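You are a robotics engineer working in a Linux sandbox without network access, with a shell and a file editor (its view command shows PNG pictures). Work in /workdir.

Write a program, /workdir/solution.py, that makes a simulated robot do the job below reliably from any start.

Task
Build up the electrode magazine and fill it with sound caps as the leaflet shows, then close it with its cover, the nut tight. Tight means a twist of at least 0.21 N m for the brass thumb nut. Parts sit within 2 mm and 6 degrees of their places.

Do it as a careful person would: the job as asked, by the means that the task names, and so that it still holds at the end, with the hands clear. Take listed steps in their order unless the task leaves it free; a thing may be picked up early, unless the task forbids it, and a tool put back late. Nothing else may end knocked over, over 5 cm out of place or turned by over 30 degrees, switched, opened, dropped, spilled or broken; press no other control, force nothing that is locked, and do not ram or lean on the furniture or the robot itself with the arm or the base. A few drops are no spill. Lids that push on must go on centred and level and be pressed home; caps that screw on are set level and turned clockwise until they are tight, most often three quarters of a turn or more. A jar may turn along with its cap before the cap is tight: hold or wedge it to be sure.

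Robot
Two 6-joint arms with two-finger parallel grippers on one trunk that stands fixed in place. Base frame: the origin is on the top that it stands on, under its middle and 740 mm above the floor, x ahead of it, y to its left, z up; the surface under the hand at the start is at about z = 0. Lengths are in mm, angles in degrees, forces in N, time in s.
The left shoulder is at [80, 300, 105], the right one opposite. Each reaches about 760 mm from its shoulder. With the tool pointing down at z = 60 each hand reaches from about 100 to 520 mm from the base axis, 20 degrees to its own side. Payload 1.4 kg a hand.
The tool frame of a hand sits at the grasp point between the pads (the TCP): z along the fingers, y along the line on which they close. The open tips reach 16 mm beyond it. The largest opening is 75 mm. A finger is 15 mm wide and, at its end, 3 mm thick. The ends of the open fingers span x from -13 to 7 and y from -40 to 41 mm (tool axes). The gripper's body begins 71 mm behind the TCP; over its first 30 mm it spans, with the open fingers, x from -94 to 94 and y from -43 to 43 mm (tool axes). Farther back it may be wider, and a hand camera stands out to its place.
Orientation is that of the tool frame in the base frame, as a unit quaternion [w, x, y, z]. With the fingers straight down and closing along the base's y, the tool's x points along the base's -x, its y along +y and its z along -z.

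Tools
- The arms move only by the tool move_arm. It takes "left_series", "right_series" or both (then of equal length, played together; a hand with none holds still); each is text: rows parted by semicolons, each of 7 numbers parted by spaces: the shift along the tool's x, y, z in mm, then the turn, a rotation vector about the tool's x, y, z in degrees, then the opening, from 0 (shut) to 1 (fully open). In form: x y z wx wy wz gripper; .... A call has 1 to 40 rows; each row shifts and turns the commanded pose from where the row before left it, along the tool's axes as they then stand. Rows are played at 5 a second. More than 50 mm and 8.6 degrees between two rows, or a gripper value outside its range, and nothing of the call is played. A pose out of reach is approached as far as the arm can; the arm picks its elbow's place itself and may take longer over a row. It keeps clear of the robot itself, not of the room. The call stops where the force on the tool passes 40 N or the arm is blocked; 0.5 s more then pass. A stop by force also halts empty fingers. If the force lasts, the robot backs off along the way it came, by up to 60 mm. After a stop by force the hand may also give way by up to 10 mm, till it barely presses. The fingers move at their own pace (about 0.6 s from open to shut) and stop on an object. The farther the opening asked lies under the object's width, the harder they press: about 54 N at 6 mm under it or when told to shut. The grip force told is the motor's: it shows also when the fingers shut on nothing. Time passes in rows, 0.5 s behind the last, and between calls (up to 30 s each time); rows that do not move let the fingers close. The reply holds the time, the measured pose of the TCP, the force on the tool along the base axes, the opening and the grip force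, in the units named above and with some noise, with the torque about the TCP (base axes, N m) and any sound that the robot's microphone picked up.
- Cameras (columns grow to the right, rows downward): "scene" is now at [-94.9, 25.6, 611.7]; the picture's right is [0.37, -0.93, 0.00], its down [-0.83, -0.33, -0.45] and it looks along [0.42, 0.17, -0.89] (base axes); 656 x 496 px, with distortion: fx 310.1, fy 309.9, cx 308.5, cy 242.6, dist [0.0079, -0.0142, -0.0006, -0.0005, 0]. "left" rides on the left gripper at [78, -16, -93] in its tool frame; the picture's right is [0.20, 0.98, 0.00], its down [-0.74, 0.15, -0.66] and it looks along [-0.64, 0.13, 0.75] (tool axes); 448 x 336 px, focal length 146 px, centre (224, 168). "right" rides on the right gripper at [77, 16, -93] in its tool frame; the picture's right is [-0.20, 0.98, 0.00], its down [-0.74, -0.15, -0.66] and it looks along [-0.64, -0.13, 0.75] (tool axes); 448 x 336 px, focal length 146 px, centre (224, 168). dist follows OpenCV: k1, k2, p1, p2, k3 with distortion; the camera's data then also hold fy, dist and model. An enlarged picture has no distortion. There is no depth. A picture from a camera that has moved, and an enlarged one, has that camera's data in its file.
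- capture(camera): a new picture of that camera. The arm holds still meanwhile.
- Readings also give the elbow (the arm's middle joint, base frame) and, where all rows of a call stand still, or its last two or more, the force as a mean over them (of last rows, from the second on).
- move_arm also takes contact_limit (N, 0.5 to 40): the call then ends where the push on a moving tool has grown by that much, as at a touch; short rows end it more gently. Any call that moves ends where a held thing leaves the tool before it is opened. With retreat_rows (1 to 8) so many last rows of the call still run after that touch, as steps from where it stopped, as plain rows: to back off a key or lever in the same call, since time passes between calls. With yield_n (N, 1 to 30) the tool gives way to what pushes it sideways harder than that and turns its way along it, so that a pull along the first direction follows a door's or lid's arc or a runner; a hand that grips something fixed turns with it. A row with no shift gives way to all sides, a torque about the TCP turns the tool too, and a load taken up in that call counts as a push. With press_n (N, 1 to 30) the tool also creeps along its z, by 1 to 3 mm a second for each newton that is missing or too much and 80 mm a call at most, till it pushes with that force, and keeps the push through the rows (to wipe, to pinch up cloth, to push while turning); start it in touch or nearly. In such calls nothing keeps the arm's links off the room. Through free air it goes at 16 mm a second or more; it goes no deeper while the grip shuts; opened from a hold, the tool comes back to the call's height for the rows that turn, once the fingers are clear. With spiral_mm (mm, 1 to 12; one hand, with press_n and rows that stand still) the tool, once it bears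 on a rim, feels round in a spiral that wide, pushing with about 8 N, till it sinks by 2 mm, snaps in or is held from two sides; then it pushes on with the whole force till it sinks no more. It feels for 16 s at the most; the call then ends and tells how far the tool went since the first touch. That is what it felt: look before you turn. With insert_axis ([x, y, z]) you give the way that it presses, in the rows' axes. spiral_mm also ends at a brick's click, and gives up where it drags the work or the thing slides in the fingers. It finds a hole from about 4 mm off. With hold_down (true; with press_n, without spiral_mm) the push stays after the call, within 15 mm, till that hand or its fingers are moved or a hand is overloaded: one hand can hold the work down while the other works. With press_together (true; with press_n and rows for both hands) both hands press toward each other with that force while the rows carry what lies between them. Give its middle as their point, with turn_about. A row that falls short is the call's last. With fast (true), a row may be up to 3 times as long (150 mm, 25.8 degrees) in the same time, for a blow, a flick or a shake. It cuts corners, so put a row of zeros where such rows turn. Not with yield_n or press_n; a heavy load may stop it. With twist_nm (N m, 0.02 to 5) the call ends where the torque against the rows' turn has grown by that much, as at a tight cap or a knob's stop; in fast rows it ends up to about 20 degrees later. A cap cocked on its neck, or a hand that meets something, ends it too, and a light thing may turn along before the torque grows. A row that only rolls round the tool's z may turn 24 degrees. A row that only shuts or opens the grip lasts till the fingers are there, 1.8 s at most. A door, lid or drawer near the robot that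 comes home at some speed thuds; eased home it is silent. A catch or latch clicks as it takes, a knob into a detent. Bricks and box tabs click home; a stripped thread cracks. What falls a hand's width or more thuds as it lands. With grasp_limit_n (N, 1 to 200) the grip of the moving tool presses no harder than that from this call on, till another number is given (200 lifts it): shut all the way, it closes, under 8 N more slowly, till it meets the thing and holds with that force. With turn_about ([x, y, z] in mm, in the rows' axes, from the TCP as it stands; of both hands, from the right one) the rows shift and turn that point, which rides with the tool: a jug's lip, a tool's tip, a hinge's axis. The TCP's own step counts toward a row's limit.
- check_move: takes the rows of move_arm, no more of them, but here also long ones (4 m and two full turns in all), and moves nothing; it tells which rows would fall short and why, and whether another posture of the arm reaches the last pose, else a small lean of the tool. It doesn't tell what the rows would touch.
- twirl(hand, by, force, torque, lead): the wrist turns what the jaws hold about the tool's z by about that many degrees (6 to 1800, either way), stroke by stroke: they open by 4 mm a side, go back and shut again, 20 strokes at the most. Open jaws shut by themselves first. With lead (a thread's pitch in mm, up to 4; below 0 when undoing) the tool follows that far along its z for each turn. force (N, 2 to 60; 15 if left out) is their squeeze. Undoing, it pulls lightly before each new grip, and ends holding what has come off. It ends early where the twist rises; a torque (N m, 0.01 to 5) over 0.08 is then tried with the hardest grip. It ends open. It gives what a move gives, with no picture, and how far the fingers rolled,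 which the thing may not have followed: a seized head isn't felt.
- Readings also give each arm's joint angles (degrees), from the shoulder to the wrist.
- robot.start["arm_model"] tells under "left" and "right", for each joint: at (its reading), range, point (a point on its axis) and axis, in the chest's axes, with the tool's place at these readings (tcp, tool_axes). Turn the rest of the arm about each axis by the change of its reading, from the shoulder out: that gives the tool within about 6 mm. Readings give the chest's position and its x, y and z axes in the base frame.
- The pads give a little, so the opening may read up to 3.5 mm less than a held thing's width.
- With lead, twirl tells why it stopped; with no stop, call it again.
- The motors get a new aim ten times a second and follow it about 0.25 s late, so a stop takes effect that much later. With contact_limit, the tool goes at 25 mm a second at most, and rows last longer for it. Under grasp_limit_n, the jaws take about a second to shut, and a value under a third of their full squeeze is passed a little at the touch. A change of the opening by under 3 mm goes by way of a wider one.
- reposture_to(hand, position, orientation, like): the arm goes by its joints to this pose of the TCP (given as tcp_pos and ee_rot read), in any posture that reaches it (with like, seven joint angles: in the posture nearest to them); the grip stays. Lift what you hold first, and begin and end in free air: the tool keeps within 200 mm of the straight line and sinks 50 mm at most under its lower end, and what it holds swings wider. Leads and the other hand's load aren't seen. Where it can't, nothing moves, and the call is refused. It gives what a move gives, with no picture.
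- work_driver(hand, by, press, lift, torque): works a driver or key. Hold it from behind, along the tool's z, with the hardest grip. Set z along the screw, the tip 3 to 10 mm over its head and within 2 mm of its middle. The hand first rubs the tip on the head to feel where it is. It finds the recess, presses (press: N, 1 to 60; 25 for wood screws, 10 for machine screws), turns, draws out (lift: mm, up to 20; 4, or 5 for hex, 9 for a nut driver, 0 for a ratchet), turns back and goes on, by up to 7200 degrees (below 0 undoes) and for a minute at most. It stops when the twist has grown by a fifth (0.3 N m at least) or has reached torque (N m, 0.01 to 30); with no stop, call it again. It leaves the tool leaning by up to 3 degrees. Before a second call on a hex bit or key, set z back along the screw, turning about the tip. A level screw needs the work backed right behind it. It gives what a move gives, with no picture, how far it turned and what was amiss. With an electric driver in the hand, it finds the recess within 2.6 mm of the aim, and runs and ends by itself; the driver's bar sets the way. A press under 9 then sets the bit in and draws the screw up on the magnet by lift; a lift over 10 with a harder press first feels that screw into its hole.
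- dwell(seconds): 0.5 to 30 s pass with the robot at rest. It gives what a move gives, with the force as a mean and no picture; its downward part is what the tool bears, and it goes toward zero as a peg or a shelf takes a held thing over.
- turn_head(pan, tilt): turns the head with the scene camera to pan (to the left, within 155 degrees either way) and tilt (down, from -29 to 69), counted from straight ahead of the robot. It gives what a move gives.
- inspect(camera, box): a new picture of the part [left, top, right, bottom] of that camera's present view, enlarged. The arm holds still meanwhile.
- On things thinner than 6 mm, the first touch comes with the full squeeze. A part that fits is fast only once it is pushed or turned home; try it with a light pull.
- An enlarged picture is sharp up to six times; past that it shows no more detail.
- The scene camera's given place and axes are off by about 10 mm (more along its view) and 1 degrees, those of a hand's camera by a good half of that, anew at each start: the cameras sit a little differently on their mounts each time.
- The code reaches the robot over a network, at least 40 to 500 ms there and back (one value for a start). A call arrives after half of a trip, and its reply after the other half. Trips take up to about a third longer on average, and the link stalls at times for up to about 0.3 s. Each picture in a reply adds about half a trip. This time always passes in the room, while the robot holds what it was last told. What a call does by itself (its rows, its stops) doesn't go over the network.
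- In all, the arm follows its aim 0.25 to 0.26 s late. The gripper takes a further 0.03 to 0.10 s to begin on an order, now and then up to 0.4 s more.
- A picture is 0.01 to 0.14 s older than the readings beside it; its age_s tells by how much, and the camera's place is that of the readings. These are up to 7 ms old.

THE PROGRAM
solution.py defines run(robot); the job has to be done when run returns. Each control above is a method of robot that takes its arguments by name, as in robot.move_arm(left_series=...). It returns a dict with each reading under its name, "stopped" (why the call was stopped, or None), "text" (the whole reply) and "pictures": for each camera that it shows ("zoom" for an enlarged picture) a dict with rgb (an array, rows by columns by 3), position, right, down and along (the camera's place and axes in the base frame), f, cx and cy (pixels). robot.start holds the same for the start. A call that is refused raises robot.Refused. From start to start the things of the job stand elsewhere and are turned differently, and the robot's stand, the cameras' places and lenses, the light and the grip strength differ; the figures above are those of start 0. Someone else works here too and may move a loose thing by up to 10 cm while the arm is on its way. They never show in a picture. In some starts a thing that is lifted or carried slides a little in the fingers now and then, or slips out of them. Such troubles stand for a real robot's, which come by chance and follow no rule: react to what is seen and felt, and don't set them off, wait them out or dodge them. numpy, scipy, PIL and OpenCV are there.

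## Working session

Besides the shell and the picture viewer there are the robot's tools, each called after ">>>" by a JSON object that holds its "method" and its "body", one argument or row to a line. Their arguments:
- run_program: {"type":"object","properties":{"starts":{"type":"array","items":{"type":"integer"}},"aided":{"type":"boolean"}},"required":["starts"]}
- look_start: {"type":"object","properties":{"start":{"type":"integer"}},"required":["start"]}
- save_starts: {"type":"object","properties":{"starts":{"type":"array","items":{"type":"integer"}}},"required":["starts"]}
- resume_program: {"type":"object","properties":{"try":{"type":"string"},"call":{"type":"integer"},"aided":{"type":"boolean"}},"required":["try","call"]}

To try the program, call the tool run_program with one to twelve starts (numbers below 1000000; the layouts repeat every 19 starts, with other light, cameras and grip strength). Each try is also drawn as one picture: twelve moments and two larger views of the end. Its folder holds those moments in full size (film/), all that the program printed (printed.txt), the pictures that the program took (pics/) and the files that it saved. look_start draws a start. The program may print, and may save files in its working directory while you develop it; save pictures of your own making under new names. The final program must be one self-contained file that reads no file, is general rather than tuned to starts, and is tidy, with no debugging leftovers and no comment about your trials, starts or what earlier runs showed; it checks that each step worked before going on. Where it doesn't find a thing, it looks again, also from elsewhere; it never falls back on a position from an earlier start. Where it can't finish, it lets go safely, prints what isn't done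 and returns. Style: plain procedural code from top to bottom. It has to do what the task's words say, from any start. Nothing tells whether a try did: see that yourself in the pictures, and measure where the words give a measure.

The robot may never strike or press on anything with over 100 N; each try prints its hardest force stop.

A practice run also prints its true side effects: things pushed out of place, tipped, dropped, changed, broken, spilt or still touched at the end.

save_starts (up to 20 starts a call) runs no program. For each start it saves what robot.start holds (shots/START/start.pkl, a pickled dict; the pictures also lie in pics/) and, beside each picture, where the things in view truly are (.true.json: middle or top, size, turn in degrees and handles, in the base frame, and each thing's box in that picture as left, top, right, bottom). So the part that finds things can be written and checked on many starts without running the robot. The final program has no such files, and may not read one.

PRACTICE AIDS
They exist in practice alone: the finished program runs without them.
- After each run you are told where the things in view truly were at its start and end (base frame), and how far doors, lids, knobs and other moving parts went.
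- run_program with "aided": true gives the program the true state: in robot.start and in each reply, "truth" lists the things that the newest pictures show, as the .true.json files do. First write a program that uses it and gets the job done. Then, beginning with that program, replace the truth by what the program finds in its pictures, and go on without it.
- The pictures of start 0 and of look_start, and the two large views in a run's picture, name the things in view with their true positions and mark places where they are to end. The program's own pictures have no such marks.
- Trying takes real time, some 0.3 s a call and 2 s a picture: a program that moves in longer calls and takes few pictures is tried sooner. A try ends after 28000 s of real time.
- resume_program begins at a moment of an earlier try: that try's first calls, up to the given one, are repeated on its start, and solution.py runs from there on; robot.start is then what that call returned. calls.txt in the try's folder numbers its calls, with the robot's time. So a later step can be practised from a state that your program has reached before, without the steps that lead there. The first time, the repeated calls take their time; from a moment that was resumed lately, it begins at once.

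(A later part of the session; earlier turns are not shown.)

```bash
cd /workdir && cat src/p7*.py
```

```text
# ---------------------------------------------------------------------------------------------
# Surveying the work top with the head camera
# ---------------------------------------------------------------------------------------------

TILE = 290.0
TILE_ROWS = ((35, (580, 290, 0)), (-35, (-290, -580)))
TILE_COLUMNS = (70, 360, 650)
HUES = {"red": (3.2, 1.15), "copper": (1.72, 1.75), "nut": (1.26, 1.95), "silver": (1.03, 1.0)}


def face(job, point):
    """Turn the head to the side of a point; returns a whole picture that it took from there."""
    pan = TILE_ROWS[int(point[1] < -TILE / 2)][0]
    if pan != job.pan:
        job.robot.turn_head(pan=pan, tilt=55)
        forget(job, "head")
    if pan not in job.wides:
        box = [0, 0, *job.lenses["scene"].size.astype(int).tolist()]
        job.wides[pan] = make_view(job.robot.inspect(camera="scene", box=box)["pictures"]["zoom"], "scene")
    job.pan, job.head = pan, job.wides[pan].told
    return job.wides[pan]


def from_above(job, view, points):
    return sample(view.image, pixels(view, place(np.linalg.inv(camera_pose(view, job.errors)), points)))


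def at_height(eye, points, height):
    """Where the rays from eye through points pass a height."""
    return eye + (points - eye) * (height - eye[2]) / (points[..., 2:] - eye[2])


def colour_at(view, pose, points):
    return np.median(sample(view.image, pixels(view, place(pose, points))), 0)


def on_the_top(pose, across, about):
    """Covariance of a thing that stands flat: so many mm across the top, so many degrees about z."""
    return spread_about(pose, shift(*pose[:3, 3]), [across, across, 0.2, 0.05, 0.05, about])


def guess_housing(job, view):
    """Pose, up to quarter turns, of the dark square plate with its bright dish."""
    bright = from_above(job, view, MAP_POINTS + 8 * UP).max(2)
    dark = np.clip(2.2 - 3 * bright / np.median(bright[170:420, 250:550]), 0, 1) * (bright > 0)
    around = np.dstack([*np.mgrid[-60:61, -60:61] * MAP_STEP, np.zeros((121, 121))])
    guesses = []
    for yaw in DEG * np.arange(0, 90, 7.5):
        square = np.abs(place(turn(2, -yaw), around)).max(2)
        corners, dish, border = (part / part.sum() for part in (
            (square < 88) & (length(around) > 92), length(around) < 55, np.abs(square - 107) < 8))
        scores = cv2.filter2D(dark, -1, corners - dish - border)
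        guesses.append((scores.max(), yaw, MAP_POINTS.reshape(-1, 3)[scores.argmax()]))
    _, yaw, centre = max(guesses, key=lambda guess: guess[0])
    return shift(*centre) @ turn(2, yaw)


def find_housing(job, wide):
    """Find the housing, or check the head camera against it once it is known."""
    def labelled(fit):
        red, green, blue = colour_at(view, fit.pose, segment((82, -50, 8), (82, 50, 8), 30)[:, :3])
        return min(red, green) > 1.4 * blue + 10

    guess = job.fixed["housing"] if job.fixed else guess_housing(job, wide)
    view = snap(job, "scene", place(guess, PLATE_CORNERS * 1.25))
    if job.fixed:
        return find(job, view, "housing", None, 0.4, labelled)
    for quarter in range(4):
        job.fixed["housing"] = guess @ turn(2, quarter * np.pi / 2)
        forget(job, "housing", spread=np.diag((POSE_UNITS * [25, 25, 0.01, 0.01, 0.01, 4]) ** 2))
        if find(job, view, "housing", None, 0.5, labelled, tries=12000):
            return
    job.fixed.clear()


def robot_shadow(job, eye):
    """Mask of the map's cells that the robot hides from eye."""
    mask = patch([(0, 0), (-400, 260), (-400, -260)], 30) | patch([(0, 0)], 62)
    for hand, arm in job.arms.items():
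        mask |= patch(SHOULDER[hand] + [(x, y, 0) for x in (-36, 36) for y in (-100, 100)], 8)
        hand_centres = place(tool_pose(job, hand), hand_balls(hand, arm.opening)[[0, 34, 35, 69, 70, 72, 79, -1], :3])
        for centre in np.vstack([link_balls(hand, arm.q), hand_centres]):
            ball = centre + 50 * np.vstack([circle(1, 0, 8)[:, :3], UP, -UP])
            mask |= patch(at_height(eye, np.minimum(ball, [np.inf, np.inf, eye[2] - 90]), 0))
    return mask


def largest_part(mask):
    labels, _ = ndimage.label(mask)
    return mask & (labels == np.argmax(np.append(0, np.bincount(labels.ravel())[1:])))


def opened(mask, radius):
    return distance_to(distance_to(~mask) > radius) <= radius


def map_ground(job, top, known, hidden):
    """From the top's picture: the tray, and all that is not plain top, which is taken to be tall."""
    job.top_colour = np.median(top[170:420, 200:600].reshape(-1, 3), 0)
    ratio = cv2.GaussianBlur(top / job.top_colour, (0, 0), 0.8)
    bright = ratio.mean(2) + 1e-6
    tint = ratio / bright[..., None] - 1
    plain = (length(tint) < 0.09) & (np.abs(bright - 0.9) < 0.4) & (np.hypot(*np.gradient(bright)) < 0.028 * bright)
    blue = largest_part(opened((tint[..., 2] - tint[..., 0] > 0.45) & patch([(350, 0)], 620) & ~known, 8))
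    job.floor, tray = np.zeros(plain.shape), np.zeros(plain.shape, bool)
    if blue.sum() > 2500:
        tray = patch(cv2.boxPoints(cv2.minAreaRect(MAP_POINTS[blue][:, :2].astype(np.float32))))
        job.floor[tray] = TRAY_FLOOR
    job.plain = largest_part(opened(plain, 7))
    free = job.plain | (distance_to(tray | known | hidden) < 8)
    tall = opened(~free, 26) | (~ndimage.binary_fill_holes(free) & opened(~free, 10)) | (hidden & (job.ground == TALL))
    job.ground = np.where(tall, TALL, TRAY_RIM * (tray & (distance_to(~tray) < 7)))


def round_places(top, count):
    """Centres of the best circles of the carrier's and the cover's size in the top's picture."""
    view = make_view(dict(rgb=top, position=UP, right=[1, 0, 0], down=[0, 1, 0], along=UP, f=1, cx=0, cy=0), None)
    x, y = np.mgrid[-42:43, -42:43] * MAP_STEP + 1e-6
    ring = np.exp(-(np.hypot(x, y) - 73.5) ** 2 / 8) / (x ** 2 + y ** 2)
    scores = sum(cv2.filter2D(view.field[..., k], -1, ring * part) for k, part in enumerate((y ** 2 - x ** 2, 2 * x * y)))
    peaks = (scores == ndimage.maximum_filter(scores, 31)) & (scores > 0.35 * (ring * (x ** 2 + y ** 2)).sum())
    return MAP_POINTS[peaks][np.argsort(-scores[peaks])[:count]]


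def ring_colours(view, pose):
    return np.array([colour_at(view, pose, circle(11.2, centre, 12)[:, :3]) for centre in RING_CENTRES])


def find_carrier(job, view, centre, doubt):
    """The carrier lying flat near a place, turned so that its x axis points at the red ring."""
    def coloured(fit):
        colours = ring_colours(view, fit.pose)
        redness = np.log((colours[:, 0] + 5) / (colours[:, 2] + 5))
        fit.red = np.argmax(redness)
        blue = np.roll(redness, -fit.red) < np.median(redness) - 0.3
        return np.sum(blue != (np.array(RING_KINDS) == "silver")) <= 1

    poses = [shift(*centre) @ turn(2, yaw) for yaw in RING_ANGLES[1] * np.arange(3) / 3]
    fit = find(job, view, "carrier", [(pose, on_the_top(pose, doubt, 4)) for pose in poses], 0.4, coloured)
    return fit and fit.found @ turn(2, RING_ANGLES[fit.red])


def find_discs(job, top):
    """The carrier and the cover, as far as they lie on the top."""
    things = []
    for centre in round_places(top, 5):
        if length(centre - job.fixed["housing"][:3, 3]) < 120:
            continue
        colour = np.median(top[patch([centre], 45)], 0) / np.median(top[patch([centre], 110) & ~patch([centre], 80)], 0)
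        kind = "carrier" if colour.mean() < 0.6 else "cover"
        if kind in [thing.kind for thing in things + job.seated]:
            continue
        face(job, centre)
        view = snap(job, "scene", circle(95, centre, 12)[:, :3])
        if kind == "carrier":
            pose = find_carrier(job, view, centre, 7)
        else:
            fit = find(job, view, kind, [(shift(*centre), on_the_top(shift(*centre), 5, 0.01))], 0.5)
            pose = fit and fit.found
        if pose is not None:
            things.append(SimpleNamespace(kind=kind, pose=pose, support=1.0))
    return things


def resting_poses(job, kind, eye, point, doubt=3.0):
    """The ways in which a small part seen at a point may rest, with covariances: upright first."""
    floor = job.floor[cells(point)]
    upright = shift(*at_height(eye, point, floor + 11) - 11 * UP)
    guesses = [(upright, on_the_top(upright, doubt, 0.01))]
    for yaw in DEG * np.arange(0, 360 * (kind in RING_KINDS), 30):
        centre = shift(*at_height(eye, point, floor + 8.5)) @ turn(2, yaw)
        pose = centre @ turn(1, np.pi / 2) @ shift(z=-11)
        guesses.append((pose, spread_about(pose, centre, [doubt, doubt, 1, 0.01, 7, 10])))
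    return guesses


def kind_by_colour(job, view, pose):
    """What the colour tells of a small part that has this pose before the camera."""
    inside = np.vstack([circle(4.5, height * UP, 8)[:, :3] for height in (5, 8, 11, 14, 17)])
    colours = sample(view.image, pixels(view, place(pose, inside))) + 4
    colour = np.median(colours[np.argsort(colours[:, 2] / colours[:, 0])[:16]], 0)
    kind = min(HUES, key=lambda kind: length(np.log(colour[:2] / colour[1:] / HUES[kind])))
    dark = np.median(colours[:, 1]) < (0.5 if view.camera == "scene" else 0.3) * job.top_colour[1]
    return "burnt" if dark and colour[0] < 1.35 * colour[1] else kind


def find_resting(job, view, kind, eye, point, least, doubt=3.0):
    """Fit a small part that was seen from eye at a point. It is upright unless lying fits far better."""
    guesses = resting_poses(job, kind, eye, point, doubt)
    guesses = [guesses[0] + (0.1,)] + [guess + (0.0,) for guess in guesses[1:]]
    return find(job, view, kind, guesses, least, lambda fit: kind_by_colour(job, view, fit.pose) == kind,
                tries=int(100 * doubt))


def likely_spots(job, view, centre):
    """Rows of a score and a point near centre where the edges look like a small part's outline."""
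    camera = camera_pose(view, job.errors)
    to_camera = np.linalg.inv(camera)
    box = pixels(view, place(to_camera, circle(125, centre + 11 * UP, 16)[:, :3]))
    low, high = np.maximum(box.min(0), 0).astype(int), np.maximum(box.max(0), 0).astype(int)
    field = view.field[low[1]:high[1], low[0]:high[0]]
    if field.size < 2000:
        return np.zeros((0, 4))
    field, scores = cv2.GaussianBlur(field, (0, 0), 0.7), []
    for kind, count in (("copper", 7), ("silver", 1), ("nut", 1)):
        for pose, _ in resting_poses(job, kind, camera[:3, 3], centre + 11 * UP)[:count]:
            rows = outline_of(kind, place(np.linalg.inv(pose), [camera[:3, 3]])[0])
            spots, normals = projected(view, rows, to_camera @ pose)
            spots = np.round(spots - pixels(view, place(to_camera, [centre + 11 * UP]))).astype(int)
            half = np.abs(spots).max()
            kernel = np.zeros((2 * half + 1, 2 * half + 1, 2), np.float32)
            np.add.at(kernel, tuple(half + spots.T[::-1]), doubled(normals) / len(rows))
            scores.append(sum(cv2.filter2D(field[..., k], -1, kernel[..., k], borderType=0) for k in (0, 1)))
    scores = np.max(scores, 0)
    down, across = np.nonzero((scores == ndimage.maximum_filter(scores, 15)) & (scores > 0.25))
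    rays = np.column_stack([(np.column_stack([across, down]) + low - view.centre) / view.focal, np.ones(len(down))])
    points = at_height(camera[:3, 3], place(camera, rays), 11)
    return np.column_stack([scores[down, across], points])[np.abs(points - centre)[:, :2].max(1) < TILE / 4 + 4]


def wanted(job, kind):
    """How many parts of a kind are still to be put in."""
    return (*RING_KINDS, "carrier", "cover", "nut").count(kind) - [thing.kind for thing in job.seated].count(kind)


def find_small_parts(job, tiles, allowed):
    def taken(point):
        return any(length((point - middle(thing))[:2]) < STEPS[thing.kind][0][0] + 5 for thing in things)

    spots = [(*spot, view) for centre, view in tiles for corner in circle(TILE / 8 ** 0.5, centre, 4)[:, :3]
             if allowed[patch([corner], TILE / 3)].any() for spot in likely_spots(job, view, corner)]
    things, closer_looks = [], 0
    for score, *point, view in sorted(spots, key=lambda spot: -spot[0]):
        point, camera = np.array(point), camera_pose(view, job.errors)
        kind = kind_by_colour(job, view, np.linalg.inv(camera) @ shift(*point - 11 * UP))
        missing = sum(thing.kind == kind and thing.support > 0.5 for thing in things) < wanted(job, kind)
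        if not allowed[cells(point)] or taken(point) or (score < 0.4 and not missing):
            continue
        forget(job, "view")
        fit = find_resting(job, view, kind, camera[:3, 3], point, 0.2)
        if fit and fit.support < 0.55 and missing and closer_looks < 25:
            closer_looks += 1
            face(job, point)
            fit = find_resting(job, snap(job, "scene", [point]), kind, camera[:3, 3], point, 0.2)
        thing = fit and SimpleNamespace(kind=kind, pose=fit.found, support=fit.support)
        if thing and not taken(middle(thing)):
            things.append(thing)
    things.sort(key=lambda thing: -thing.support)
    return [thing for index, thing in enumerate(things) if thing.support > 0.45
            or sum(other.kind == thing.kind for other in things[:index]) < wanted(job, thing.kind)]


def survey(job):
    """Map the work top and find the loose parts. Returns False if the housing is not found."""
    first, job.wides, tiles = not job.fixed, {}, []
    for _, rows in TILE_ROWS:
        find_housing(job, face(job, (0, rows[0])))
        tiles += [(centre, snap(job, "scene", circle(TILE * 0.83, centre, 4)[:, :3], margin=0))
                  for centre in np.array([(x, y, 0.0) for y in rows for x in TILE_COLUMNS])]
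    if not job.fixed:
        return False
    if first:
        anchor(job, "housing")
    forget(job, "head")
    top = np.zeros(MAP_POINTS.shape, np.float32)
    nearest = np.argmin([length(MAP_POINTS - centre) for centre, _ in tiles], 0)
    for index, (_, view) in enumerate(tiles):
        top[nearest == index] = from_above(job, view, MAP_POINTS[nearest == index])
    job.loose = find_discs(job, top)
    known = patch(place(job.fixed["housing"], PLATE_CORNERS), 2)
    for thing in job.loose:
        known |= patch([thing.pose[:3, 3]], 76)
    shadows = [robot_shadow(job, wide.told[:3, 3]) for wide in job.wides.values()]
    hidden = np.where(MAP_POINTS[..., 1] > -TILE / 2, *shadows)
    map_ground(job, top, known, hidden)
    job.loose += find_small_parts(job, tiles, (distance_to(job.plain | (job.floor > 0)) < 28) & ~known
                                  & (distance_to(~hidden) < 8))
    for thing in job.loose:
        job.ground[patch([middle(thing)], 30) & (job.ground == TALL) & (thing.support > 0.6)] = 0
    return True
```

```bash
cd /workdir && cat src/p8*.py src/p9*.py src/pz*.py
```

```text
# ---------------------------------------------------------------------------------------------
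# Planning. A hold is the pose of a part in the tool's frame.
# ---------------------------------------------------------------------------------------------

WIDTH = {"copper": 16, "silver": 16, "red": 19, "nut": 32, "cover": 32, "carrier": 36}
GRIP_HEIGHT = {"copper": 7, "silver": 7, "red": 11.5, "nut": 7.5, "cover": 6, "carrier": 12}
ENTRY = {"copper": 9, "silver": 9, "red": 9, "nut": 11, "cover": 27, "carrier": 52}
PAD = np.array([0.0, 0.0, 11.0])
GRASP_GAP, RELEASE_GAP, HOVER = 13, 8, 45
TILTS = [(tilt, 0) for tilt in (0, -10, -20, -30, 8, 16, 24, 31, 37, 42, 46, 50)]
FAR_TILTS = [(tilt, side * roll) for side in (-1, 1)
             for tilt, roll in ((52, 8), (54, 14), (56, 20), (58, 26), (61, 32), (64, 39), (68, 47))]


def lifted(hand, poses, rise):
    """Tool poses raised straight up, or, far out, swung up about the shoulder."""
    out = poses[..., :3, 3] - SHOULDER[hand]
    reach = length(out[..., :2])
    pivot = shift(*SHOULDER[hand]) @ turn(2, heading(out)) @ shift(*LINKS[1])
    swung = pivot @ turn(1, -rise / reach) @ np.linalg.inv(pivot) @ poses
    return np.where(np.asarray(reach > 490)[..., None, None], swung, shift(z=rise) @ poses)


def pose_costs(job, hand, poses, opening, rises):
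    """How awkward each tool pose and the way up from it are; infinite if they can't be done."""
    balls = hand_balls(hand, opening)
    costs, good = np.full(len(poses), np.inf), np.arange(len(poses))
    room, gap = np.full((2, len(poses)), np.inf)
    for rise in rises[::-1]:
        tools = lifted(hand, poses[good], rise)
        q = rough_joints(job, hand, tools)
        room[good] = np.minimum(room[good], joint_room(q) / DEG)
        reached = room[good] > 1.5
        good, q, centres = good[reached], q[reached], place(tools[reached], balls[:, :3])
        above = ground_gap(job, centres, balls[:, 3] + 2 * (balls[:, 3] > 10))
        gap[good] = np.min([gap[good], clearance(job, centres, balls[:, 3] + 3 * (balls[:, 3] > 10)), 3 * above,
                            clearance(job, link_balls(hand, q)[:, 5:], 48), own_gap(hand, q, centres, balls[:, 3])], 0)
        good = good[gap[good] > 0.5]
    costs[good] = 20 / (room[good] + 3) + 16 / (gap[good] + 0.5)
    return costs


def squared_hold(hold, kind):
    """A hold as the shut fingers make it: centred between the pads and in line with them."""
    upright = turn(1, np.arctan2(hold[0, 2], hold[2, 2]))
    if kind == "carrier":
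        upright = upright @ turn(2, heading((np.linalg.inv(upright) @ hold)[:3, 0]))
    return shift(*place(hold, [12 * UP])[0] * [1, 0, 1]) @ upright @ shift(z=-12)


def grasp_poses(hand, thing):
    """Tool poses in which a part might be gripped, with a cost of each."""
    kind, pose = thing.kind, thing.pose
    if is_lying(pose):
        yaws, tilts = heading(pose[:3, 2]) + np.array([0, np.pi]), [(tilt, 0) for tilt in range(-35, 51, 5)]
        centre = place(pose, [(16 if kind == "red" else 9.5) * UP])[0]
        lowest = centre[2] - 5
    else:
        yaws = heading(pose[:3, 3] - SHOULDER[hand]) + DEG * np.arange(0, 360, 10)
        tilts = TILTS + FAR_TILTS * (kind != "carrier")
        centre, lowest = pose[:3, 3], pose[2, 3] + GRIP_HEIGHT[kind]
    yaw, tilt, roll = np.array([(yaw, *DEG * np.array(pair)) for yaw in yaws for pair in tilts]).T
    tools = tool_turn(yaw, tilt, roll)
    tips = np.vstack([finger_points(FINGER_HULLS[0][:4], WIDTH[kind] + GRASP_GAP, side) for side in (-1, 1)])
    tools[:, :2, 3] = centre[:2] - tools[:, :2, :3] @ PAD
    tools[:, 2, 3] = lowest - place(tools, tips)[..., 2].min(1) - np.minimum(12 * np.abs(roll), 4 - (kind == "cover") * 3)
    return tools, (tilt / (25 * DEG)) ** 2 * (not is_lying(pose)) + np.abs(roll) / (2 * DEG)


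def seat_options(job, hand, kind, hold, seat, slack=0):
    """Poses of a part on its seat that the hand can bring about, with their costs."""
    if abs(np.arctan2(hold[0, 2], -hold[2, 2])) > ((2 if kind == "nut" else 32) + slack) * DEG:
        return seat[None], np.array([np.inf])
    goals = seat @ turn(2, DEG * np.arange(0, 1 if kind == "carrier" else 360, 15))
    tools = goals @ np.linalg.inv(hold)
    costs = pose_costs(job, hand, tools, WIDTH[kind] + RELEASE_GAP, (2, 15, ENTRY[kind] + 18))
    return goals, costs + np.nan_to_num(rough_joints(job, hand, tools)[:, 5]) ** 2


def free_spots(job, thing, server):
    """Places on the plain top where a part may be set down, with a cost of each."""
    gaps = np.min([distance_to(~job.plain), *job.room.values()], 0) - STEPS[thing.kind][0][0]
    points, gaps = MAP_POINTS[::12, ::12].reshape(-1, 3), gaps[::12, ::12].ravel()
    reach = length((points - SHOULDER[server])[:, :2])
    costs = (100 / np.clip(gaps, 1, 70) + np.maximum(np.abs(reach - 310) - 80, 0) / 12
             + length(points - job.fixed["housing"][:3, 3]) / 300)
    usable = (gaps > 12) & (points[:, 0] > 90) & (length(points - thing.pose[:3, 3] * [1, 1, 0]) > 60 * (not is_lying(thing.pose)))
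    return points[usable], costs[usable]


def relay_options(job, hand, thing, hold, spots):
    """Poses in which a held part can be set down on its foot, upright or nearly, with their costs."""
    points, spot_costs = spots
    spot_costs = spot_costs + np.maximum(length((points - SHOULDER[hand])[:, :2]) - 560, 0) / 10
    best = np.argsort(spot_costs)[:120:6]
    leans = [0] if thing.kind == "carrier" else [0, -8, 8, -15, 15, -21, 21]
    index, yaw, tip = (grid.ravel() for grid in np.meshgrid(best, DEG * np.arange(0, 360, 20), DEG * np.array(leans)))
    goals = turn(2, yaw) @ turn(1, tip)
    goals[:, :3, 3] = points[index] + np.outer(STEPS[thing.kind][0][0] * np.abs(np.sin(tip)), UP)
    tilts = np.pi - lean(goals @ np.linalg.inv(hold))
    costs = spot_costs[index] + (tip / (7 * DEG)) ** 2
    possible = tilts < 53 * DEG
    goals, costs = goals[possible], costs[possible]
    return goals, costs + pose_costs(job, hand, goals @ np.linalg.inv(hold), WIDTH[thing.kind] + RELEASE_GAP, (0, HOVER))


def plan_grasp(job, thing, seat):
    """The hand and tool pose with which to take a part: for its seat if possible, else for a relay."""
    map_room(job, thing)
    server = min(SIDE, key=lambda hand: length(seat[:3, 3] - SHOULDER[hand]))
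    spots, grasps, plans = free_spots(job, thing, server), [], []
    for hand in SIDE:
        tools, costs = grasp_poses(hand, thing)
        costs += pose_costs(job, hand, tools, WIDTH[thing.kind] + GRASP_GAP, (0, 15, HOVER))
        costs += [5 * sum(length(step_between(tool, failed) / POSE_UNITS) < 25 for failed in job.failed_grasps)
                  for tool in tools]
        grasps += [(costs[index], hand, tools[index]) for index in np.flatnonzero(costs < np.inf)]
    tried = set()
    for cost, hand, tool in sorted(grasps, key=lambda grasp: grasp[0]):
        hold = squared_hold(np.linalg.inv(tool) @ thing.pose, thing.kind)
        alike = (hand, *np.round(hold[:3, :3], 2).ravel())
        if alike in tried or (plans and cost > min(plan[0] for plan in plans)):
            continue
        tried.add(alike)
        onward = seat_options(job, hand, thing.kind, hold, seat)[1].min()
        if onward == np.inf and len(spots[0]) and (not plans or cost + 14 < min(plan[0] for plan in plans)):
            onward = 12 + relay_options(job, hand, thing, hold, spots)[1].min(initial=np.inf)
        if onward < np.inf:
            plans.append((cost + onward + 1.5 * (hand != server), hand, tool))
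    return min(plans, key=lambda plan: plan[0])[1:] if plans else None


def held_balls(job, hand):
    arm = job.arms[hand]
    if arm.part is None:
        return np.zeros((0, 4))
    radius = STEPS[arm.part.kind][0][0]
    rim = np.vstack([circle(share * (radius - 6), 6 * UP, 16)[:, :3] for share in (0.5, 1)])
    return np.column_stack([place(hold_of(job, hand), rim), np.full(len(rim), 7)])


def hold_of(job, hand):
    return camera_mount(job, hand) @ job.arms[hand].seen


def path_gap(job, hand, path):
    """The least gap to things along a path of joint readings, counted larger near its ends."""
    arm = job.arms[hand]
    q = np.vstack([np.linspace(a, b, 30) for a, b in zip([arm.q] + path, path)])
    tools = true_tool(hand, job.errors, q, np.array([0, 9, 5.5, 0.7, 0, 0]), 0)
    balls = np.vstack([hand_balls(hand, max(arm.opening, arm.grip * FULL_OPENING)), held_balls(job, hand)])
    centres = place(tools, balls[:, :3])
    gaps = np.min([clearance(job, centres, balls[:, 3]), ground_gap(job, centres, balls[:, 3]),
                   clearance(job, link_balls(hand, q)[:, 5:], 48), own_gap(hand, q, centres, balls[:, 3]) + 10], 0)
    from_ends = np.minimum(*(length(tools[:, :3, 3] - tools[end, :3, 3]) for end in (0, -1)))
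    return (gaps + np.maximum(16 - from_ends / 2, 0)).min()


def raised_joints(hand, q, rise):
    reach = length((forward(hand, q)[:3, 3] - SHOULDER[hand])[:2])
    return q - rise / max(reach, 250) * np.eye(6)[1]


def folded_joints(q):
    return FOLDED + q * [1, 0, 0, 0, 0, 0]


def travel(job, hand, goal, opening=None, onward=()):
    """Go to joint readings by the simplest way that keeps clear of things, if the way onward is open too."""
    q = job.arms[hand].q
    paths = [[goal]] + [[raised_joints(hand, q, rise), raised_joints(hand, goal, rise), goal] for rise in (45, 90)]
    paths += [[raised_joints(hand, q, 60), folded_joints(q), folded_joints(goal), raised_joints(hand, goal, 60), goal]]
    if job.arms[hand].parked:
        paths = [paths[-1][1:]]
    gaps = np.array([min(path_gap(job, hand, path), 18) - 0.1 * index for index, path in enumerate(paths)])
    for index in np.argsort(-gaps):
        if gaps[index] > min(gaps.max() - 1, 6) and is_allowed(job, hand, paths[index] + list(onward)):
            job.arms[hand].parked = False
            return follow(job, hand, paths[index], opening, rest=2)
    return False


def park(job, hand):
    arm = job.arms[hand]
    if not arm.parked:
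        goal = PARKED * [SIDE[hand], 1, 1, 1, 1, 1]
        arm.parked = follow(job, hand, [raised_joints(hand, arm.q, 60), folded_joints(arm.q), folded_joints(goal), goal])
    return arm.parked


# ---------------------------------------------------------------------------------------------
# Looking with a hand's camera, picking up, setting down and putting in
# ---------------------------------------------------------------------------------------------

def body_points(kind, pose):
    """Points round a part, each step of it in its own array."""
    bottoms = [0] + [top for _, top in STEPS[kind]]
    return [place(pose, np.vstack([circle(radius, height * UP, 20)[:, :3] for height in (bottom, top)]))
            for (radius, top), bottom in zip(STEPS[kind], bottoms)]


def look(job, hand, points, margin=8):
    view = snap(job, hand, points, margin)
    hide_gripper(job, view)
    return view


def look_at_magazine(job, hand, view=None, tries=3000):
    """Measure where the hand is against the housing, or against the carrier once that is in."""
    arm = job.arms[hand]
    name = "carrier" if "carrier" in job.fixed else "housing"
    extent = circle(72, 8 * UP, 16)[:, :3] if name == "carrier" else np.vstack([PLATE_CORNERS, SPINDLE_TOP * UP])
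    view = view or look(job, hand, place(job.fixed[name], extent), 8 if arm.known else 40)
    to_camera = np.linalg.inv(camera_pose(view, job.errors))
    in_front = [(thing.kind, to_camera @ thing.pose) for thing in job.seated if thing.kind in RING_KINDS]
    for kind, pose in in_front:
        hide(view, place(pose, np.vstack([circle(STEPS[kind][0][0], z * UP, 12)[:, :3] for z in (9, 21)])), 2)
    if arm.part is not None:
        for points in body_points(arm.part.kind, arm.seen)[arm.part.kind == "cover":]:
            hide(view, points)
    return find(job, view, name, None, 0.4, tries=tries)


def calibrate(job, hand):
    """Learn an arm's errors from its fingers and from views of the magazine out of unlike postures."""
    arm, centre = job.arms[hand], job.fixed["housing"][:3, 3] + 25 * UP
    yaw, tilt, roll, distance = (grid.ravel() for grid in np.meshgrid(
        heading(centre - SHOULDER[hand]) + DEG * np.arange(-60, 61, 20), DEG * np.arange(-10, 46, 11),
        DEG * np.array([-50, 0, 50]), (210, 260, 330)))
    tools = tool_turn(yaw, tilt, roll)
    tools[:, :3, 3] = centre - tools[:, :3, :3] @ MOUNT[hand][:3, 3] - distance[:, None] * (tools[:, :3, :3] @ [-0.24, 0, 0.97])
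    map_room(job)
    balls, q = hand_balls(hand, FULL_OPENING), rough_joints(job, hand, tools)
    centres = place(tools, balls[:, :3])
    usable = ((joint_room(q) > 6 * DEG) & (clearance(job, centres, balls[:, 3]) > 45)
              & (own_gap(hand, q, centres, balls[:, 3]) > 30))
    q, distance = q[usable], distance[usable]
    worth, seen = -np.abs(q[:, 4:]).sum(1) - np.abs(distance - 260) / 100, []
    for _ in range(10):
        goal = q[np.argmax(worth)]
        if not travel(job, hand, goal, FULL_OPENING):
            return False
        if not seen:
            find_fingers(job, snap(job, hand, place(tool_pose(job, hand), open_fingers_outline(FULL_OPENING)[:, :3]), 10))
        seen.append((goal, look_at_magazine(job, hand, tries=3000 if arm.known else 15000) is not None))
        arm.known = sum(found for _, found in seen) >= 2
        if sum(found for _, found in seen) >= 6:
            break
        worth = np.min([length((q - other) * [2, 2, 2, 1, 1, 0.6]) for other, _ in seen], 0) - distance / 400
    return arm.known


def look_at_part(job, hand, thing, doubt):
    """Measure a loose part anew. With a large doubt, whether it stands or lies is asked anew too."""
    view = look(job, hand, np.vstack(body_points(thing.kind, thing.pose) + [middle(thing) + 3 * doubt * np.array(
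        [[1, 1, 0], [1, -1, 0], [-1, 1, 0], [-1, -1, 0]])]))
    if thing.kind in RING_KINDS and doubt > 2:
        fit = find_resting(job, view, thing.kind, job.head[:3, 3], middle(thing), 0.35, doubt)
    else:
        spread = on_the_top(thing.pose, doubt, 1.5 if thing.kind == "carrier" else 0.01)
        if is_lying(thing.pose):
            centre = shift(*middle(thing)) @ turn(2, heading(thing.pose[:3, 2]))
            spread = spread_about(thing.pose, centre, [doubt, doubt, 0.7, 0.01, 4, 4])
        fit = find(job, view, thing.kind, [(thing.pose, spread)], 0.35,
                   lambda fit: thing.kind not in HUES or kind_by_colour(job, view, fit.pose) == thing.kind)
    if fit:
        thing.pose = fit.found
    return fit


def look_at_held(job, hand, doubt=1.0):
    """Measure how the held part sits before the hand's camera."""
    arm, hold = job.arms[hand], hold_of(job, hand)
    kind = arm.part.kind
    view = look(job, hand, np.vstack(body_points(kind, tool_pose(job, hand) @ hold)), 6)
    sigmas = np.array([1.3, 0.5, 1.3, 0.7, 2.5, 0.7]) * doubt
    spread = spread_about(hold, shift(*PAD), sigmas)
    fits = search(view, lambda eye: outline_of(kind, eye), [(arm.seen, spread, 0)])
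    if fits and fits[0].support > 0.3:
        arm.seen = fits[0].pose
    return fits[0] if fits and fits[0].support > 0.3 else None


def is_holding(job, hand):
    arm = job.arms[hand]
    return -4.5 < arm.opening - WIDTH[arm.part.kind] < 5


def move_tool(job, hand, pose, rises, opening=None, stride=15.0):
    """Move through a tool pose raised by each of some heights."""
    path = [exact_joints(job, hand, lifted(hand, pose, rise)) for rise in rises]
    return joint_room(np.array(path)).min() > -2 * DEG and follow(job, hand, path, opening, stride, 2, True)


def pick(job, hand, thing, grasp):
    """Take a part with a planned tool pose. Tells 'held', 'moved' (plan anew) or 'lost'."""
    arm, planned, opening = job.arms[hand], thing.pose, WIDTH[thing.kind] + GRASP_GAP
    if not travel(job, hand, rough_joints(job, hand, lifted(hand, grasp, HOVER)), opening + 8, [rough_joints(job, hand, grasp)]):
        job.failed_grasps.append(grasp)
        return "moved"
    if not look_at_part(job, hand, thing, 6):
        return "lost"
    if is_lying(planned) != is_lying(thing.pose) or np.abs(planned - thing.pose)[:3, 2].max() > 0.3:
        return "moved"
    if length((planned - thing.pose)[:3, 3]) > 12:
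        return "moved"
    for rises in ((30, 16), (8, 0), (0,), (0,)):
        twist = heading(thing.pose[:3, 2]) - heading(planned[:3, 2]) if is_lying(planned) else 0.0
        tool = shift(*place(thing.pose, [10 * UP])[0]) @ turn(2, twist) @ shift(*-place(planned, [10 * UP])[0]) @ grasp
        miss = step_between(tool, tool_pose(job, hand))[:3]
        if np.all(np.abs(miss) < [1.5, 2.5, 1.5]):
            break
        if not move_tool(job, hand, tool, rises, opening) or not look_at_part(job, hand, thing, 2):
            move_tool(job, hand, tool, (HOVER,))
            return "lost"
    arm.part = thing
    arm.seen = np.linalg.inv(camera_mount(job, hand)) @ squared_hold(np.linalg.inv(tool_pose(job, hand)) @ thing.pose, thing.kind)
    job.loose = [other for other in job.loose if other is not thing]
    follow(job, hand, [], 0.0, rest=2)
    if is_holding(job, hand) and move_tool(job, hand, tool, (12, HOVER)) and is_holding(job, hand):
        if look_at_held(job, hand, 1.5):
            return "held"
    return "lost"


def let_go(job, hand, rise=HOVER):
    arm = job.arms[hand]
    opening = WIDTH[arm.part.kind] + RELEASE_GAP
    follow(job, hand, [], opening, rest=2)
    arm.part = None
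    return move_tool(job, hand, tool_pose(job, hand), (12, 25, rise))


def set_down(job, hand, seat):
    """Set the held part on a free place from where it is easier to take."""
    arm = job.arms[hand]
    thing, hold = arm.part, hold_of(job, hand)
    server = min(SIDE, key=lambda hand: length(seat[:3, 3] - SHOULDER[hand]))
    if thing.kind != "carrier":
        hold = hold @ turn(2, -heading(hold[1, :3]) + np.pi / 2).T
    goals, costs = relay_options(job, hand, thing, hold, free_spots(job, thing, server))
    if not np.isfinite(costs).any():
        return False
    goal = goals[np.argmin(costs)]
    tool = goal @ np.linalg.inv(hold)
    if not (travel(job, hand, rough_joints(job, hand, lifted(hand, tool, HOVER)))
            and move_tool(job, hand, tool, (20, 8, -0.5))):
        return False
    thing.pose = shift(*goal[:2, 3]) @ turn(2, heading(goal[:3, 0]))
    job.loose.append(thing)
    return let_go(job, hand)


def put_in(job, hand, goal_of):
    """Lower the held part into its seat and let go of it there."""
    arm = job.arms[hand]
    kind = arm.part.kind
    entry, short = ENTRY[kind], 3.0 if kind in ("copper", "silver") else 0.0

    def tool():
        return goal_of() @ np.linalg.inv(hold_of(job, hand))

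    def miss():
        return (tool_pose(job, hand) @ hold_of(job, hand) - goal_of())[:3, 3]

    if not travel(job, hand, rough_joints(job, hand, lifted(hand, tool(), entry + 18))):
        return False
    for attempt in range(4):
        look_at_magazine(job, hand)
        if not look_at_held(job, hand):
            return False
        move_tool(job, hand, tool(), (entry + 9, entry + 3))
        look_at_magazine(job, hand)
        move_tool(job, hand, tool(), np.linspace(entry, short, 2 + entry // 15), stride=5 if entry < 15 else 9)
        look_at_magazine(job, hand)
        look_at_held(job, hand)
        if miss()[2] < short + 3:
            return True
        move_tool(job, hand, tool(), (entry + 12,))
    return False


# ---------------------------------------------------------------------------------------------
# The job, step by step
# ---------------------------------------------------------------------------------------------

ORDER = ("carrier", "red", "copper", "silver", "cover", "nut")
SEAT_HEIGHT = {"carrier": DISH_FLOOR, "cover": DISH_FLOOR + 25, "nut": DISH_FLOOR + 41}


def seat_pose(job, kind, ring=None):
    if kind in SEAT_HEIGHT:
        return job.fixed["housing"] @ shift(z=SEAT_HEIGHT[kind])
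    return job.fixed["carrier"] @ shift(*RING_CENTRES[ring, :2])


def free_rings(job, kind):
    taken = [thing.ring for thing in job.seated]
    return [ring for ring, wants in enumerate(RING_KINDS) if wants == kind and ring not in taken] or [None]


def screw_on(job, hand, turned):
    arm = job.arms[hand]
    put_in(job, hand, lambda: job.fixed["housing"] @ shift(z=SPINDLE_TOP - 3) @ turned)
    for by in (180, 360, 720, 720, 720, 720, 720):
        reply = note(job, job.robot.twirl(hand=hand, by=by, force=15, torque=0.3, lead=1.25))
        arm.lost = True
        look_at_magazine(job, hand)
        look_at_held(job, hand, 3)
    job.seated.append(arm.part)
    arm.part.ring = None
    return let_go(job, hand)


def seat_part(job, hand):
    """Put the held part in a seat, or, where the hand can't reach one, down for another grasp."""
    arm = job.arms[hand]
    thing, hold = arm.part, hold_of(job, hand)
    options = []
    for ring in free_rings(job, thing.kind):
        seat = seat_pose(job, thing.kind, ring)
        goals, costs = seat_options(job, hand, thing.kind, squared_hold(hold, thing.kind), seat, 5)
        options.append((costs.min(), ring, np.linalg.inv(seat) @ goals[np.argmin(costs)]))
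    cost, ring, turned = min(options, key=lambda option: option[0])
    if cost == np.inf:
        return set_down(job, hand, seat)
    if thing.kind == "nut":
        return screw_on(job, hand, turned)
    if not put_in(job, hand, lambda: seat_pose(job, thing.kind, ring) @ turned):
        return False
    thing.pose, thing.ring = seat_pose(job, thing.kind, ring), ring
    job.seated.append(thing)
    if thing.kind == "carrier":
        job.fixed["carrier"] = thing.pose
        forget(job, "carrier", spread=np.diag((POSE_UNITS * [0.5, 0.5, 0.2, 0.1, 0.1, 0.8]) ** 2))
    return let_go(job, hand)


def fetch(job, kind):
    """Move one part of a kind a step on. Returns False where the work top has to be surveyed anew."""
    seat = seat_pose(job, kind, free_rings(job, kind)[0])
    things = [thing for thing in job.loose if thing.kind == kind]
    for thing in sorted(things, key=lambda thing: length(thing.pose[:3, 3] - seat[:3, 3]) - 500 * min(thing.support, 0.6)):
        plan = plan_grasp(job, thing, seat)
        if plan:
            break
    else:
        return False
    hand, grasp = plan
    if not park(job, OTHER[hand]):
        return False
    if not job.arms[hand].known:
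        return calibrate(job, hand)
    outcome = pick(job, hand, thing, grasp)
    return outcome == "moved" or (outcome == "held" and seat_part(job, hand))


def run(robot):
    job = new_job(robot)
    for _ in range(5):
        for hand, arm in job.arms.items():
            if arm.part is not None and not (is_holding(job, hand) and set_down(job, hand, job.fixed["housing"])):
                arm.part = None
            park(job, hand)
        going = survey(job)
        for kind in ORDER:
            while going and wanted(job, kind):
                going = fetch(job, kind)
        if going:
            return
    print("not done")
```

```bash
cd /workdir && cat dev/rec.py dev/exp11.py dev/nutonly.py mkstate.py play.py show.py; cat tab.py | head -40
```

```text
import pickle, time, traceback, functools
np.set_printoptions(precision=1, suppress=True, linewidth=200)
DEV = SimpleNamespace(n=0, t=0, truth={}, job=None, out=None, depth=0, reply=None, fresh=[])
SHORT = {'black cap carrier': 'carrier', 'red end stop': 'red', 'domed copper cap': 'copper', 'pointed silver cap': 'silver',
         'clear magazine cover': 'cover', 'brass thumb nut': 'nut', 'burnt welding cap': 'burnt'}

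def log(*a):
    DEV.out.write(f"{DEV.n:4d} {DEV.t:6.1f} " + "  " * DEV.depth + " ".join(f"{x:.2f}" if isinstance(x, (float, np.floating)) else str(x) for x in a) + "\n"); DEV.out.flush()

def pack(r):
    r = dict(r); r['pictures'] = {k: dict(p, rgb=cv2.imencode('.png', np.asarray(p['rgb']))[1]) for k, p in (r.get('pictures') or {}).items()}
    return r

def seen_reply(name, k, r):
    DEV.n += 1; DEV.t = r.get('time_s', DEV.t); DEV.reply = r
    if r.get('truth'): DEV.fresh = r['truth']
    if r.get('stopped'): log('STOPPED', name, r['stopped'], r.get('left_contact_force'), r.get('right_contact_force'))
    if name == 'twirl' or 'out of reach' in r.get('text', '') or 'fall short' in r.get('text', ''): log(name.upper(), [l for l in r['text'].split('\n') if not l.startswith(('left_', 'right_', 'chest', 'head', 'time'))], [r.get(h + n) for h in SIDE for n in ('_contact_force', '_torque') if not DEV.job.arms[h].parked])
    if r.get('sound') or 'sound' in r.get('text', ''): log('SOUND', [l for l in r.get('text', '').split('\n') if 'sound' in l])

class Recorder:
    def __init__(s, robot):
        s.robot, s.start, s.Refused, s.f = robot, robot.start, robot.Refused, open('rec.pkl', 'wb')
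        pickle.dump(('start', {}, pack(robot.start)), s.f)
    def __getattr__(s, name):
        def call(**k):
            try: r = getattr(s.robot, name)(**k)
            except s.Refused as e:
                pickle.dump((name, k, str(e)), s.f); s.f.flush(); DEV.n += 1; log('REFUSED', name, e); raise
            pickle.dump((name, k, pack(r)), s.f); s.f.flush(); seen_reply(name, k, r)
            return r
        return call

def traced(name, before=None, after=None):
    f = globals()[name]
    @functools.wraps(f)
    def g(*a, **k):
        if before:
            log(name, *before(*a, **k)); DEV.depth += 1
        try: r = f(*a, **k)
        finally: DEV.depth -= bool(before)
        if after:
            x = after(r, *a, **k)
            if x is not None: log(name, '->', *x)
        return r
    globals()[name] = g

def p3(pose): return pose[:3, 3]
def fitx(fit): return ('none',) if not fit else ('sup', fit.support, 'surp', fit.surprise, 'n', fit.count)
def true_near(kind, point):
    c = [t for t in DEV.fresh if SHORT.get(t['name']) == kind]
    if not c: return ''
    t = min(c, key=lambda t: length(np.array(t['centre']) - point))
    return f"true {t['centre']} tilt {t['tilt']}"
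def heldx(job, hand):
    arm = job.arms[hand]
    if arm.part is None: return ()
    pose = tool_pose(job, hand) @ hold_of(job, hand)
    rel = np.linalg.inv(job.fixed['housing']) @ pose
    return ('rel', p3(rel), 'lean', lean(rel) / DEG, 'yaw', heading(rel[:3, 0]) / DEG, 'open', arm.opening, true_near(arm.part.kind, middle(SimpleNamespace(kind=arm.part.kind, pose=pose))))
def thingx(t): return (t.kind, middle(t), 'lean', lean(t.pose) / DEG)
def keep(job): DEV.job = job; return None

traced('new_job', None, lambda r, *a: keep(r))
traced('survey', lambda job: (), lambda r, job: (r, 'housing', p3(job.fixed['housing']) if job.fixed else None, '; '.join(f"{t.kind} {middle(t).round().astype(int)} {'L' * int(is_lying(t.pose))} {t.support:.2f}" for t in job.loose)))
traced('park', None, lambda r, job, hand: None if r else (hand, r))
traced('calibrate', lambda job, hand: (hand,), lambda r, job, hand: (r, 'zero', job.errors[SLOT[hand, 'zero']] / DEG, 'base', job.errors[SLOT[hand, 'base']] / POSE_UNITS, 'mount', job.errors[SLOT[hand, 'mount']] / POSE_UNITS))
traced('find_fingers', None, lambda r, *a: (r,))
traced('look_at_magazine', None, lambda r, job, hand, *a, **k: fitx(r) + ((step_between(r.prior, r.pose) / POSE_UNITS,) if r else ()) + heldx(job, hand))
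traced('look_at_part', None, lambda r, job, hand, thing, *a: fitx(r) + ((step_between(r.prior, r.pose) / POSE_UNITS,) if r else ()) + thingx(thing) + (true_near(thing.kind, middle(thing)),))
traced('look_at_held', None, lambda r, job, hand, *a: fitx(r) + ((step_between(r.prior, r.pose) / POSE_UNITS,) if r else ()) + heldx(job, hand))
traced('plan_grasp', None, lambda r, job, thing, seat: thingx(thing) + ((r[0], 'tilt', (np.pi - lean(r[1])) / DEG, 'q', rough_joints(job, *r) / DEG) if r else ('none',)))
for _n in ('pick', 'set_down', 'put_in', 'let_go', 'seat_part'):
    traced(_n, lambda job, hand, *a, **k: (hand,), lambda r, *a, **k: (r,))
traced('move_tool', None, lambda r, job, hand, pose, rises, *a, **k: (r, np.array(rises), 'miss', p3(tool_pose(job, hand)) - p3(lifted(hand, pose, rises[-1])), 'F', DEV.reply.get(hand + '_contact_force')))
traced('travel', None, lambda r, *a, **k: None if r else (r,))

real_run = run
def run(robot):
    DEV.out = open('log.txt', 'w'); t0 = time.time()
    try: real_run(Recorder(robot))
    except Exception:
        log(traceback.format_exc()); print(traceback.format_exc()[-600:])
    log('END', time.time() - t0)


def real_run(robot):
    job=load_job(robot);hand='right';arm=job.arms[hand];H=job.fixed['housing']
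    def tool(yaw,z):
        h=hold_of(job,hand);h=h@turn(2,-heading(h[1,:3])+np.pi/2).T
        return H@shift(z=z)@turn(2,yaw)@np.linalg.inv(h)
    yaws=DEG*np.arange(0,360,5);q=rough_joints(job,hand,np.array([tool(y,76) for y in yaws]));y0=yaws[np.nanargmin(np.abs(q[:,5]+100*DEG))]
    travel(job,hand,rough_joints(job,hand,tool(y0,100)))
    look_at_magazine(job,hand);look_at_held(job,hand)
    move_tool(job,hand,tool(y0,76.5),(12,6));look_at_magazine(job,hand)
    for _ in range(2):
        log('aim',aim(job,hand,hold_of(job,hand)[:3,3],place(H,[76.5*UP])[0]));look_at_magazine(job,hand)
    def st(*a): r=DEV.reply;log(*a,'F',r[hand+'_contact_force'],'M',r[hand+'_torque'],'lag',(arm.command-arm.q)/DEG,'q6',arm.q[5]/DEG)
    for z in (74,70,68):
        lower(job,hand,hold_of(job,hand)[:3,3],z);st('lower',z);look_at_magazine(job,hand)
    look_at_held(job,hand)
    y=y0
    for k in range(4):
        z=(tool_pose(job,hand)@hold_of(job,hand))[2,3]
        follow(job,hand,[exact_joints(job,hand,tool(y-DEG*d,z-6)) for d in range(0,51,10)],rest=2);y-=50*DEG;st('turn');look_at_magazine(job,hand)
    look_at_held(job,hand)
    z=(tool_pose(job,hand)@hold_of(job,hand))[2,3]
    follow(job,hand,[exact_joints(job,hand,tool(y,z+8))],rest=2);st('pull');look_at_magazine(job,hand);look_at_held(job,hand)


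ORDER = ("carrier", "cover", "nut")
# mkstate.py RUN N : job state after call N of a recorded try -> dev/state.py (for resume_program)
from play import *
import base64,zlib
G,R=setup('/workdir/runs/'+sys.argv[1]);job=go(G,R,int(sys.argv[2]));job.robot=None;job.wides={};job.room=None
open('/workdir/dev/state.py','w').write("\n\nimport base64, zlib, pickle\ndef load_job(robot):\n    job = pickle.loads(zlib.decompress(base64.b64decode(%r)))\n    job.robot = robot; map_room(job); DEV.job = job; DEV.n = %s\n    return job\n"%(base64.b64encode(zlib.compress(pickle.dumps(job))),sys.argv[2]))
print(os.path.getsize('/workdir/dev/state.py'))
"""play.py RUNDIR : offline replay of a recorded try with the solution.py of that try (or SRC=path). Gives load(), PLAY."""
import pickle,cv2,numpy as np,sys,os,io
def load(d):
    R=[];f=open(d+'/rec.pkl','rb')
    while True:
        try: R.append(pickle.load(f))
        except Exception: break
    return R
def unpack(r):
    r=dict(r);r['pictures']={k:dict(p,rgb=cv2.imdecode(p['rgb'],1)) for k,p in r['pictures'].items()};return r
class Stop(BaseException): pass
class Player:
    class Refused(Exception): pass
    def __init__(s,R,G,upto=1e9): s.R=R;s.G=G;s.start=unpack(R[0][2]);s.i=0;s.upto=upto
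    def __getattr__(s,name):
        def call(**k):
            s.i+=1
            if s.i>=len(s.R) or s.i>s.upto: raise Stop()
            n,kk,r=s.R[s.i]
            if n!=name: print('DIVERGED at',s.i,n,name);raise Stop()
            if isinstance(r,str): s.G['DEV'].n+=1;raise s.Refused(r)
            r=unpack(r);s.G['seen_reply'](name,k,r);return r
        return call
def setup(d,src=None,out=None):
    G={'__name__':'sol'};p=src or d+'/solution.py';exec(compile(open(p).read(),p,'exec'),G)
    G['DEV'].out=out or io.StringIO();return G,load(d)
def go(G,R,upto=1e9):
    try: G['real_run'](Player(R,G,upto))
    except Stop: pass
    return G['DEV'].job
def overlay(G,store):
    """Keep (call number, view, outline, fits) of every search."""
    f=G['search']
    def g(view,outline,priors,*a,**k):
        r=f(view,outline,priors,*a,**k);store.append((G['DEV'].n,view,outline,priors,r));return r
    G['search']=g
def draw(G,item,scale=1,prior=False):
    n,view,outline,priors,fits=item
    im=cv2.resize(np.ascontiguousarray(np.clip(view.image*np.where(view.clear[...,None]>0,1,.7),0,255)[:,:,::-1]).astype(np.uint8),None,fx=scale,fy=scale,interpolation=cv2.INTER_CUBIC)
    for pose,col in ([(priors[0][0],(255,0,255))] if prior or not fits else [])+[(f.pose,(0,255,0)) for f in fits[:1]]:
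        rows=G['visible_rows'](view,outline,pose)
        for u,v in G['projected'](view,rows,pose)[0]: cv2.circle(im,(int((u+.5)*scale*16-8),int((v+.5)*scale*16-8)),12,col,-1,cv2.LINE_AA,4)
    cv2.putText(im,f"{n} "+(f"{fits[0].support:.2f}" if fits else ''),(4,16),0,.5,(0,255,255),1,cv2.LINE_AA);return im
def grid(ims,cols,path='/workdir/pics/a.png'):
    h=max(i.shape[0] for i in ims);w=max(i.shape[1] for i in ims);ims=[np.pad(i,((0,h-i.shape[0]),(0,w-i.shape[1]),(0,0))) for i in ims]
    while len(ims)%cols: ims.append(0*ims[0])
    cv2.imwrite(path,np.vstack([np.hstack(ims[i:i+cols]) for i in range(0,len(ims),cols)]))
if __name__=='__main__':
    # play.py RUN first last [cols] [scale]: overlays of the searches between these calls
    d='/workdir/runs/'+sys.argv[1];a,b=int(sys.argv[2]),int(sys.argv[3]);G,R=setup(d);S=[];overlay(G,S)
    try: go(G,R,b)
    except Exception as e: print('EXC',repr(e))
    S=[s for s in S if a<=s[0]<=b];print(len(S))
    grid([draw(G,s,float(sys.argv[5]) if len(sys.argv)>5 else 1) for s in S],int(sys.argv[4]) if len(sys.argv)>4 else 4)
# show.py RUN scale cols call... : raw pictures of these calls
from play import *
R=load('/workdir/runs/'+sys.argv[1]);sc=float(sys.argv[2]);ims=[]
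for n in map(int,sys.argv[4:]):
    im=cv2.resize(unpack(R[n][2])['pictures']['zoom']['rgb'][:,:,::-1].copy(),None,fx=sc,fy=sc,interpolation=cv2.INTER_CUBIC);cv2.putText(im,str(n),(4,16),0,.5,(0,255,255),1,cv2.LINE_AA);ims.append(im)
grid(ims,int(sys.argv[3]))
import json,pickle,numpy as np
short={'black cap carrier':'CAR','red end stop':'RED','domed copper cap':'cu','pointed silver cap':'ag','clear magazine cover':'COV','brass thumb nut':'NUT','burnt welding cap':'burnt','blue cap tray':'TRAY','leaflet':'LEAF'}
def things(i):
    T={}
    for c in ('scene','left','right'):
        for t in json.load(open(f'/workdir/shots/{i}/pics/000_{c}.true.json'))['things']:
            T[(t['name'],tuple(t['centre']))]=t
    return list(T.values())
if __name__=='__main__':
  for i in range(19):
    s=pickle.load(open(f'/workdir/shots/{i}/start.pkl','rb'))
    print('==',i,'L',s['left_tcp_pos'],'R',s['right_tcp_pos'],s['head pan, tilt'],s['pictures']['scene']['position'],s['pictures']['scene']['f'],s['pictures']['left']['f'])
    print('  '+'; '.join(f"{short.get(t['name'],t['name'])} {int(t['centre'][0])},{int(t['centre'][1])},{int(t['centre'][2])}"+(f" y{int(t['yaw'])}" if t['name'] in('black cap carrier','leaflet','blue cap tray') or t['tilt'] else '')+(f" TILT{t['tilt']}" if t['tilt'] else '') for t in sorted(things(i),key=lambda t:t['name'])))
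```

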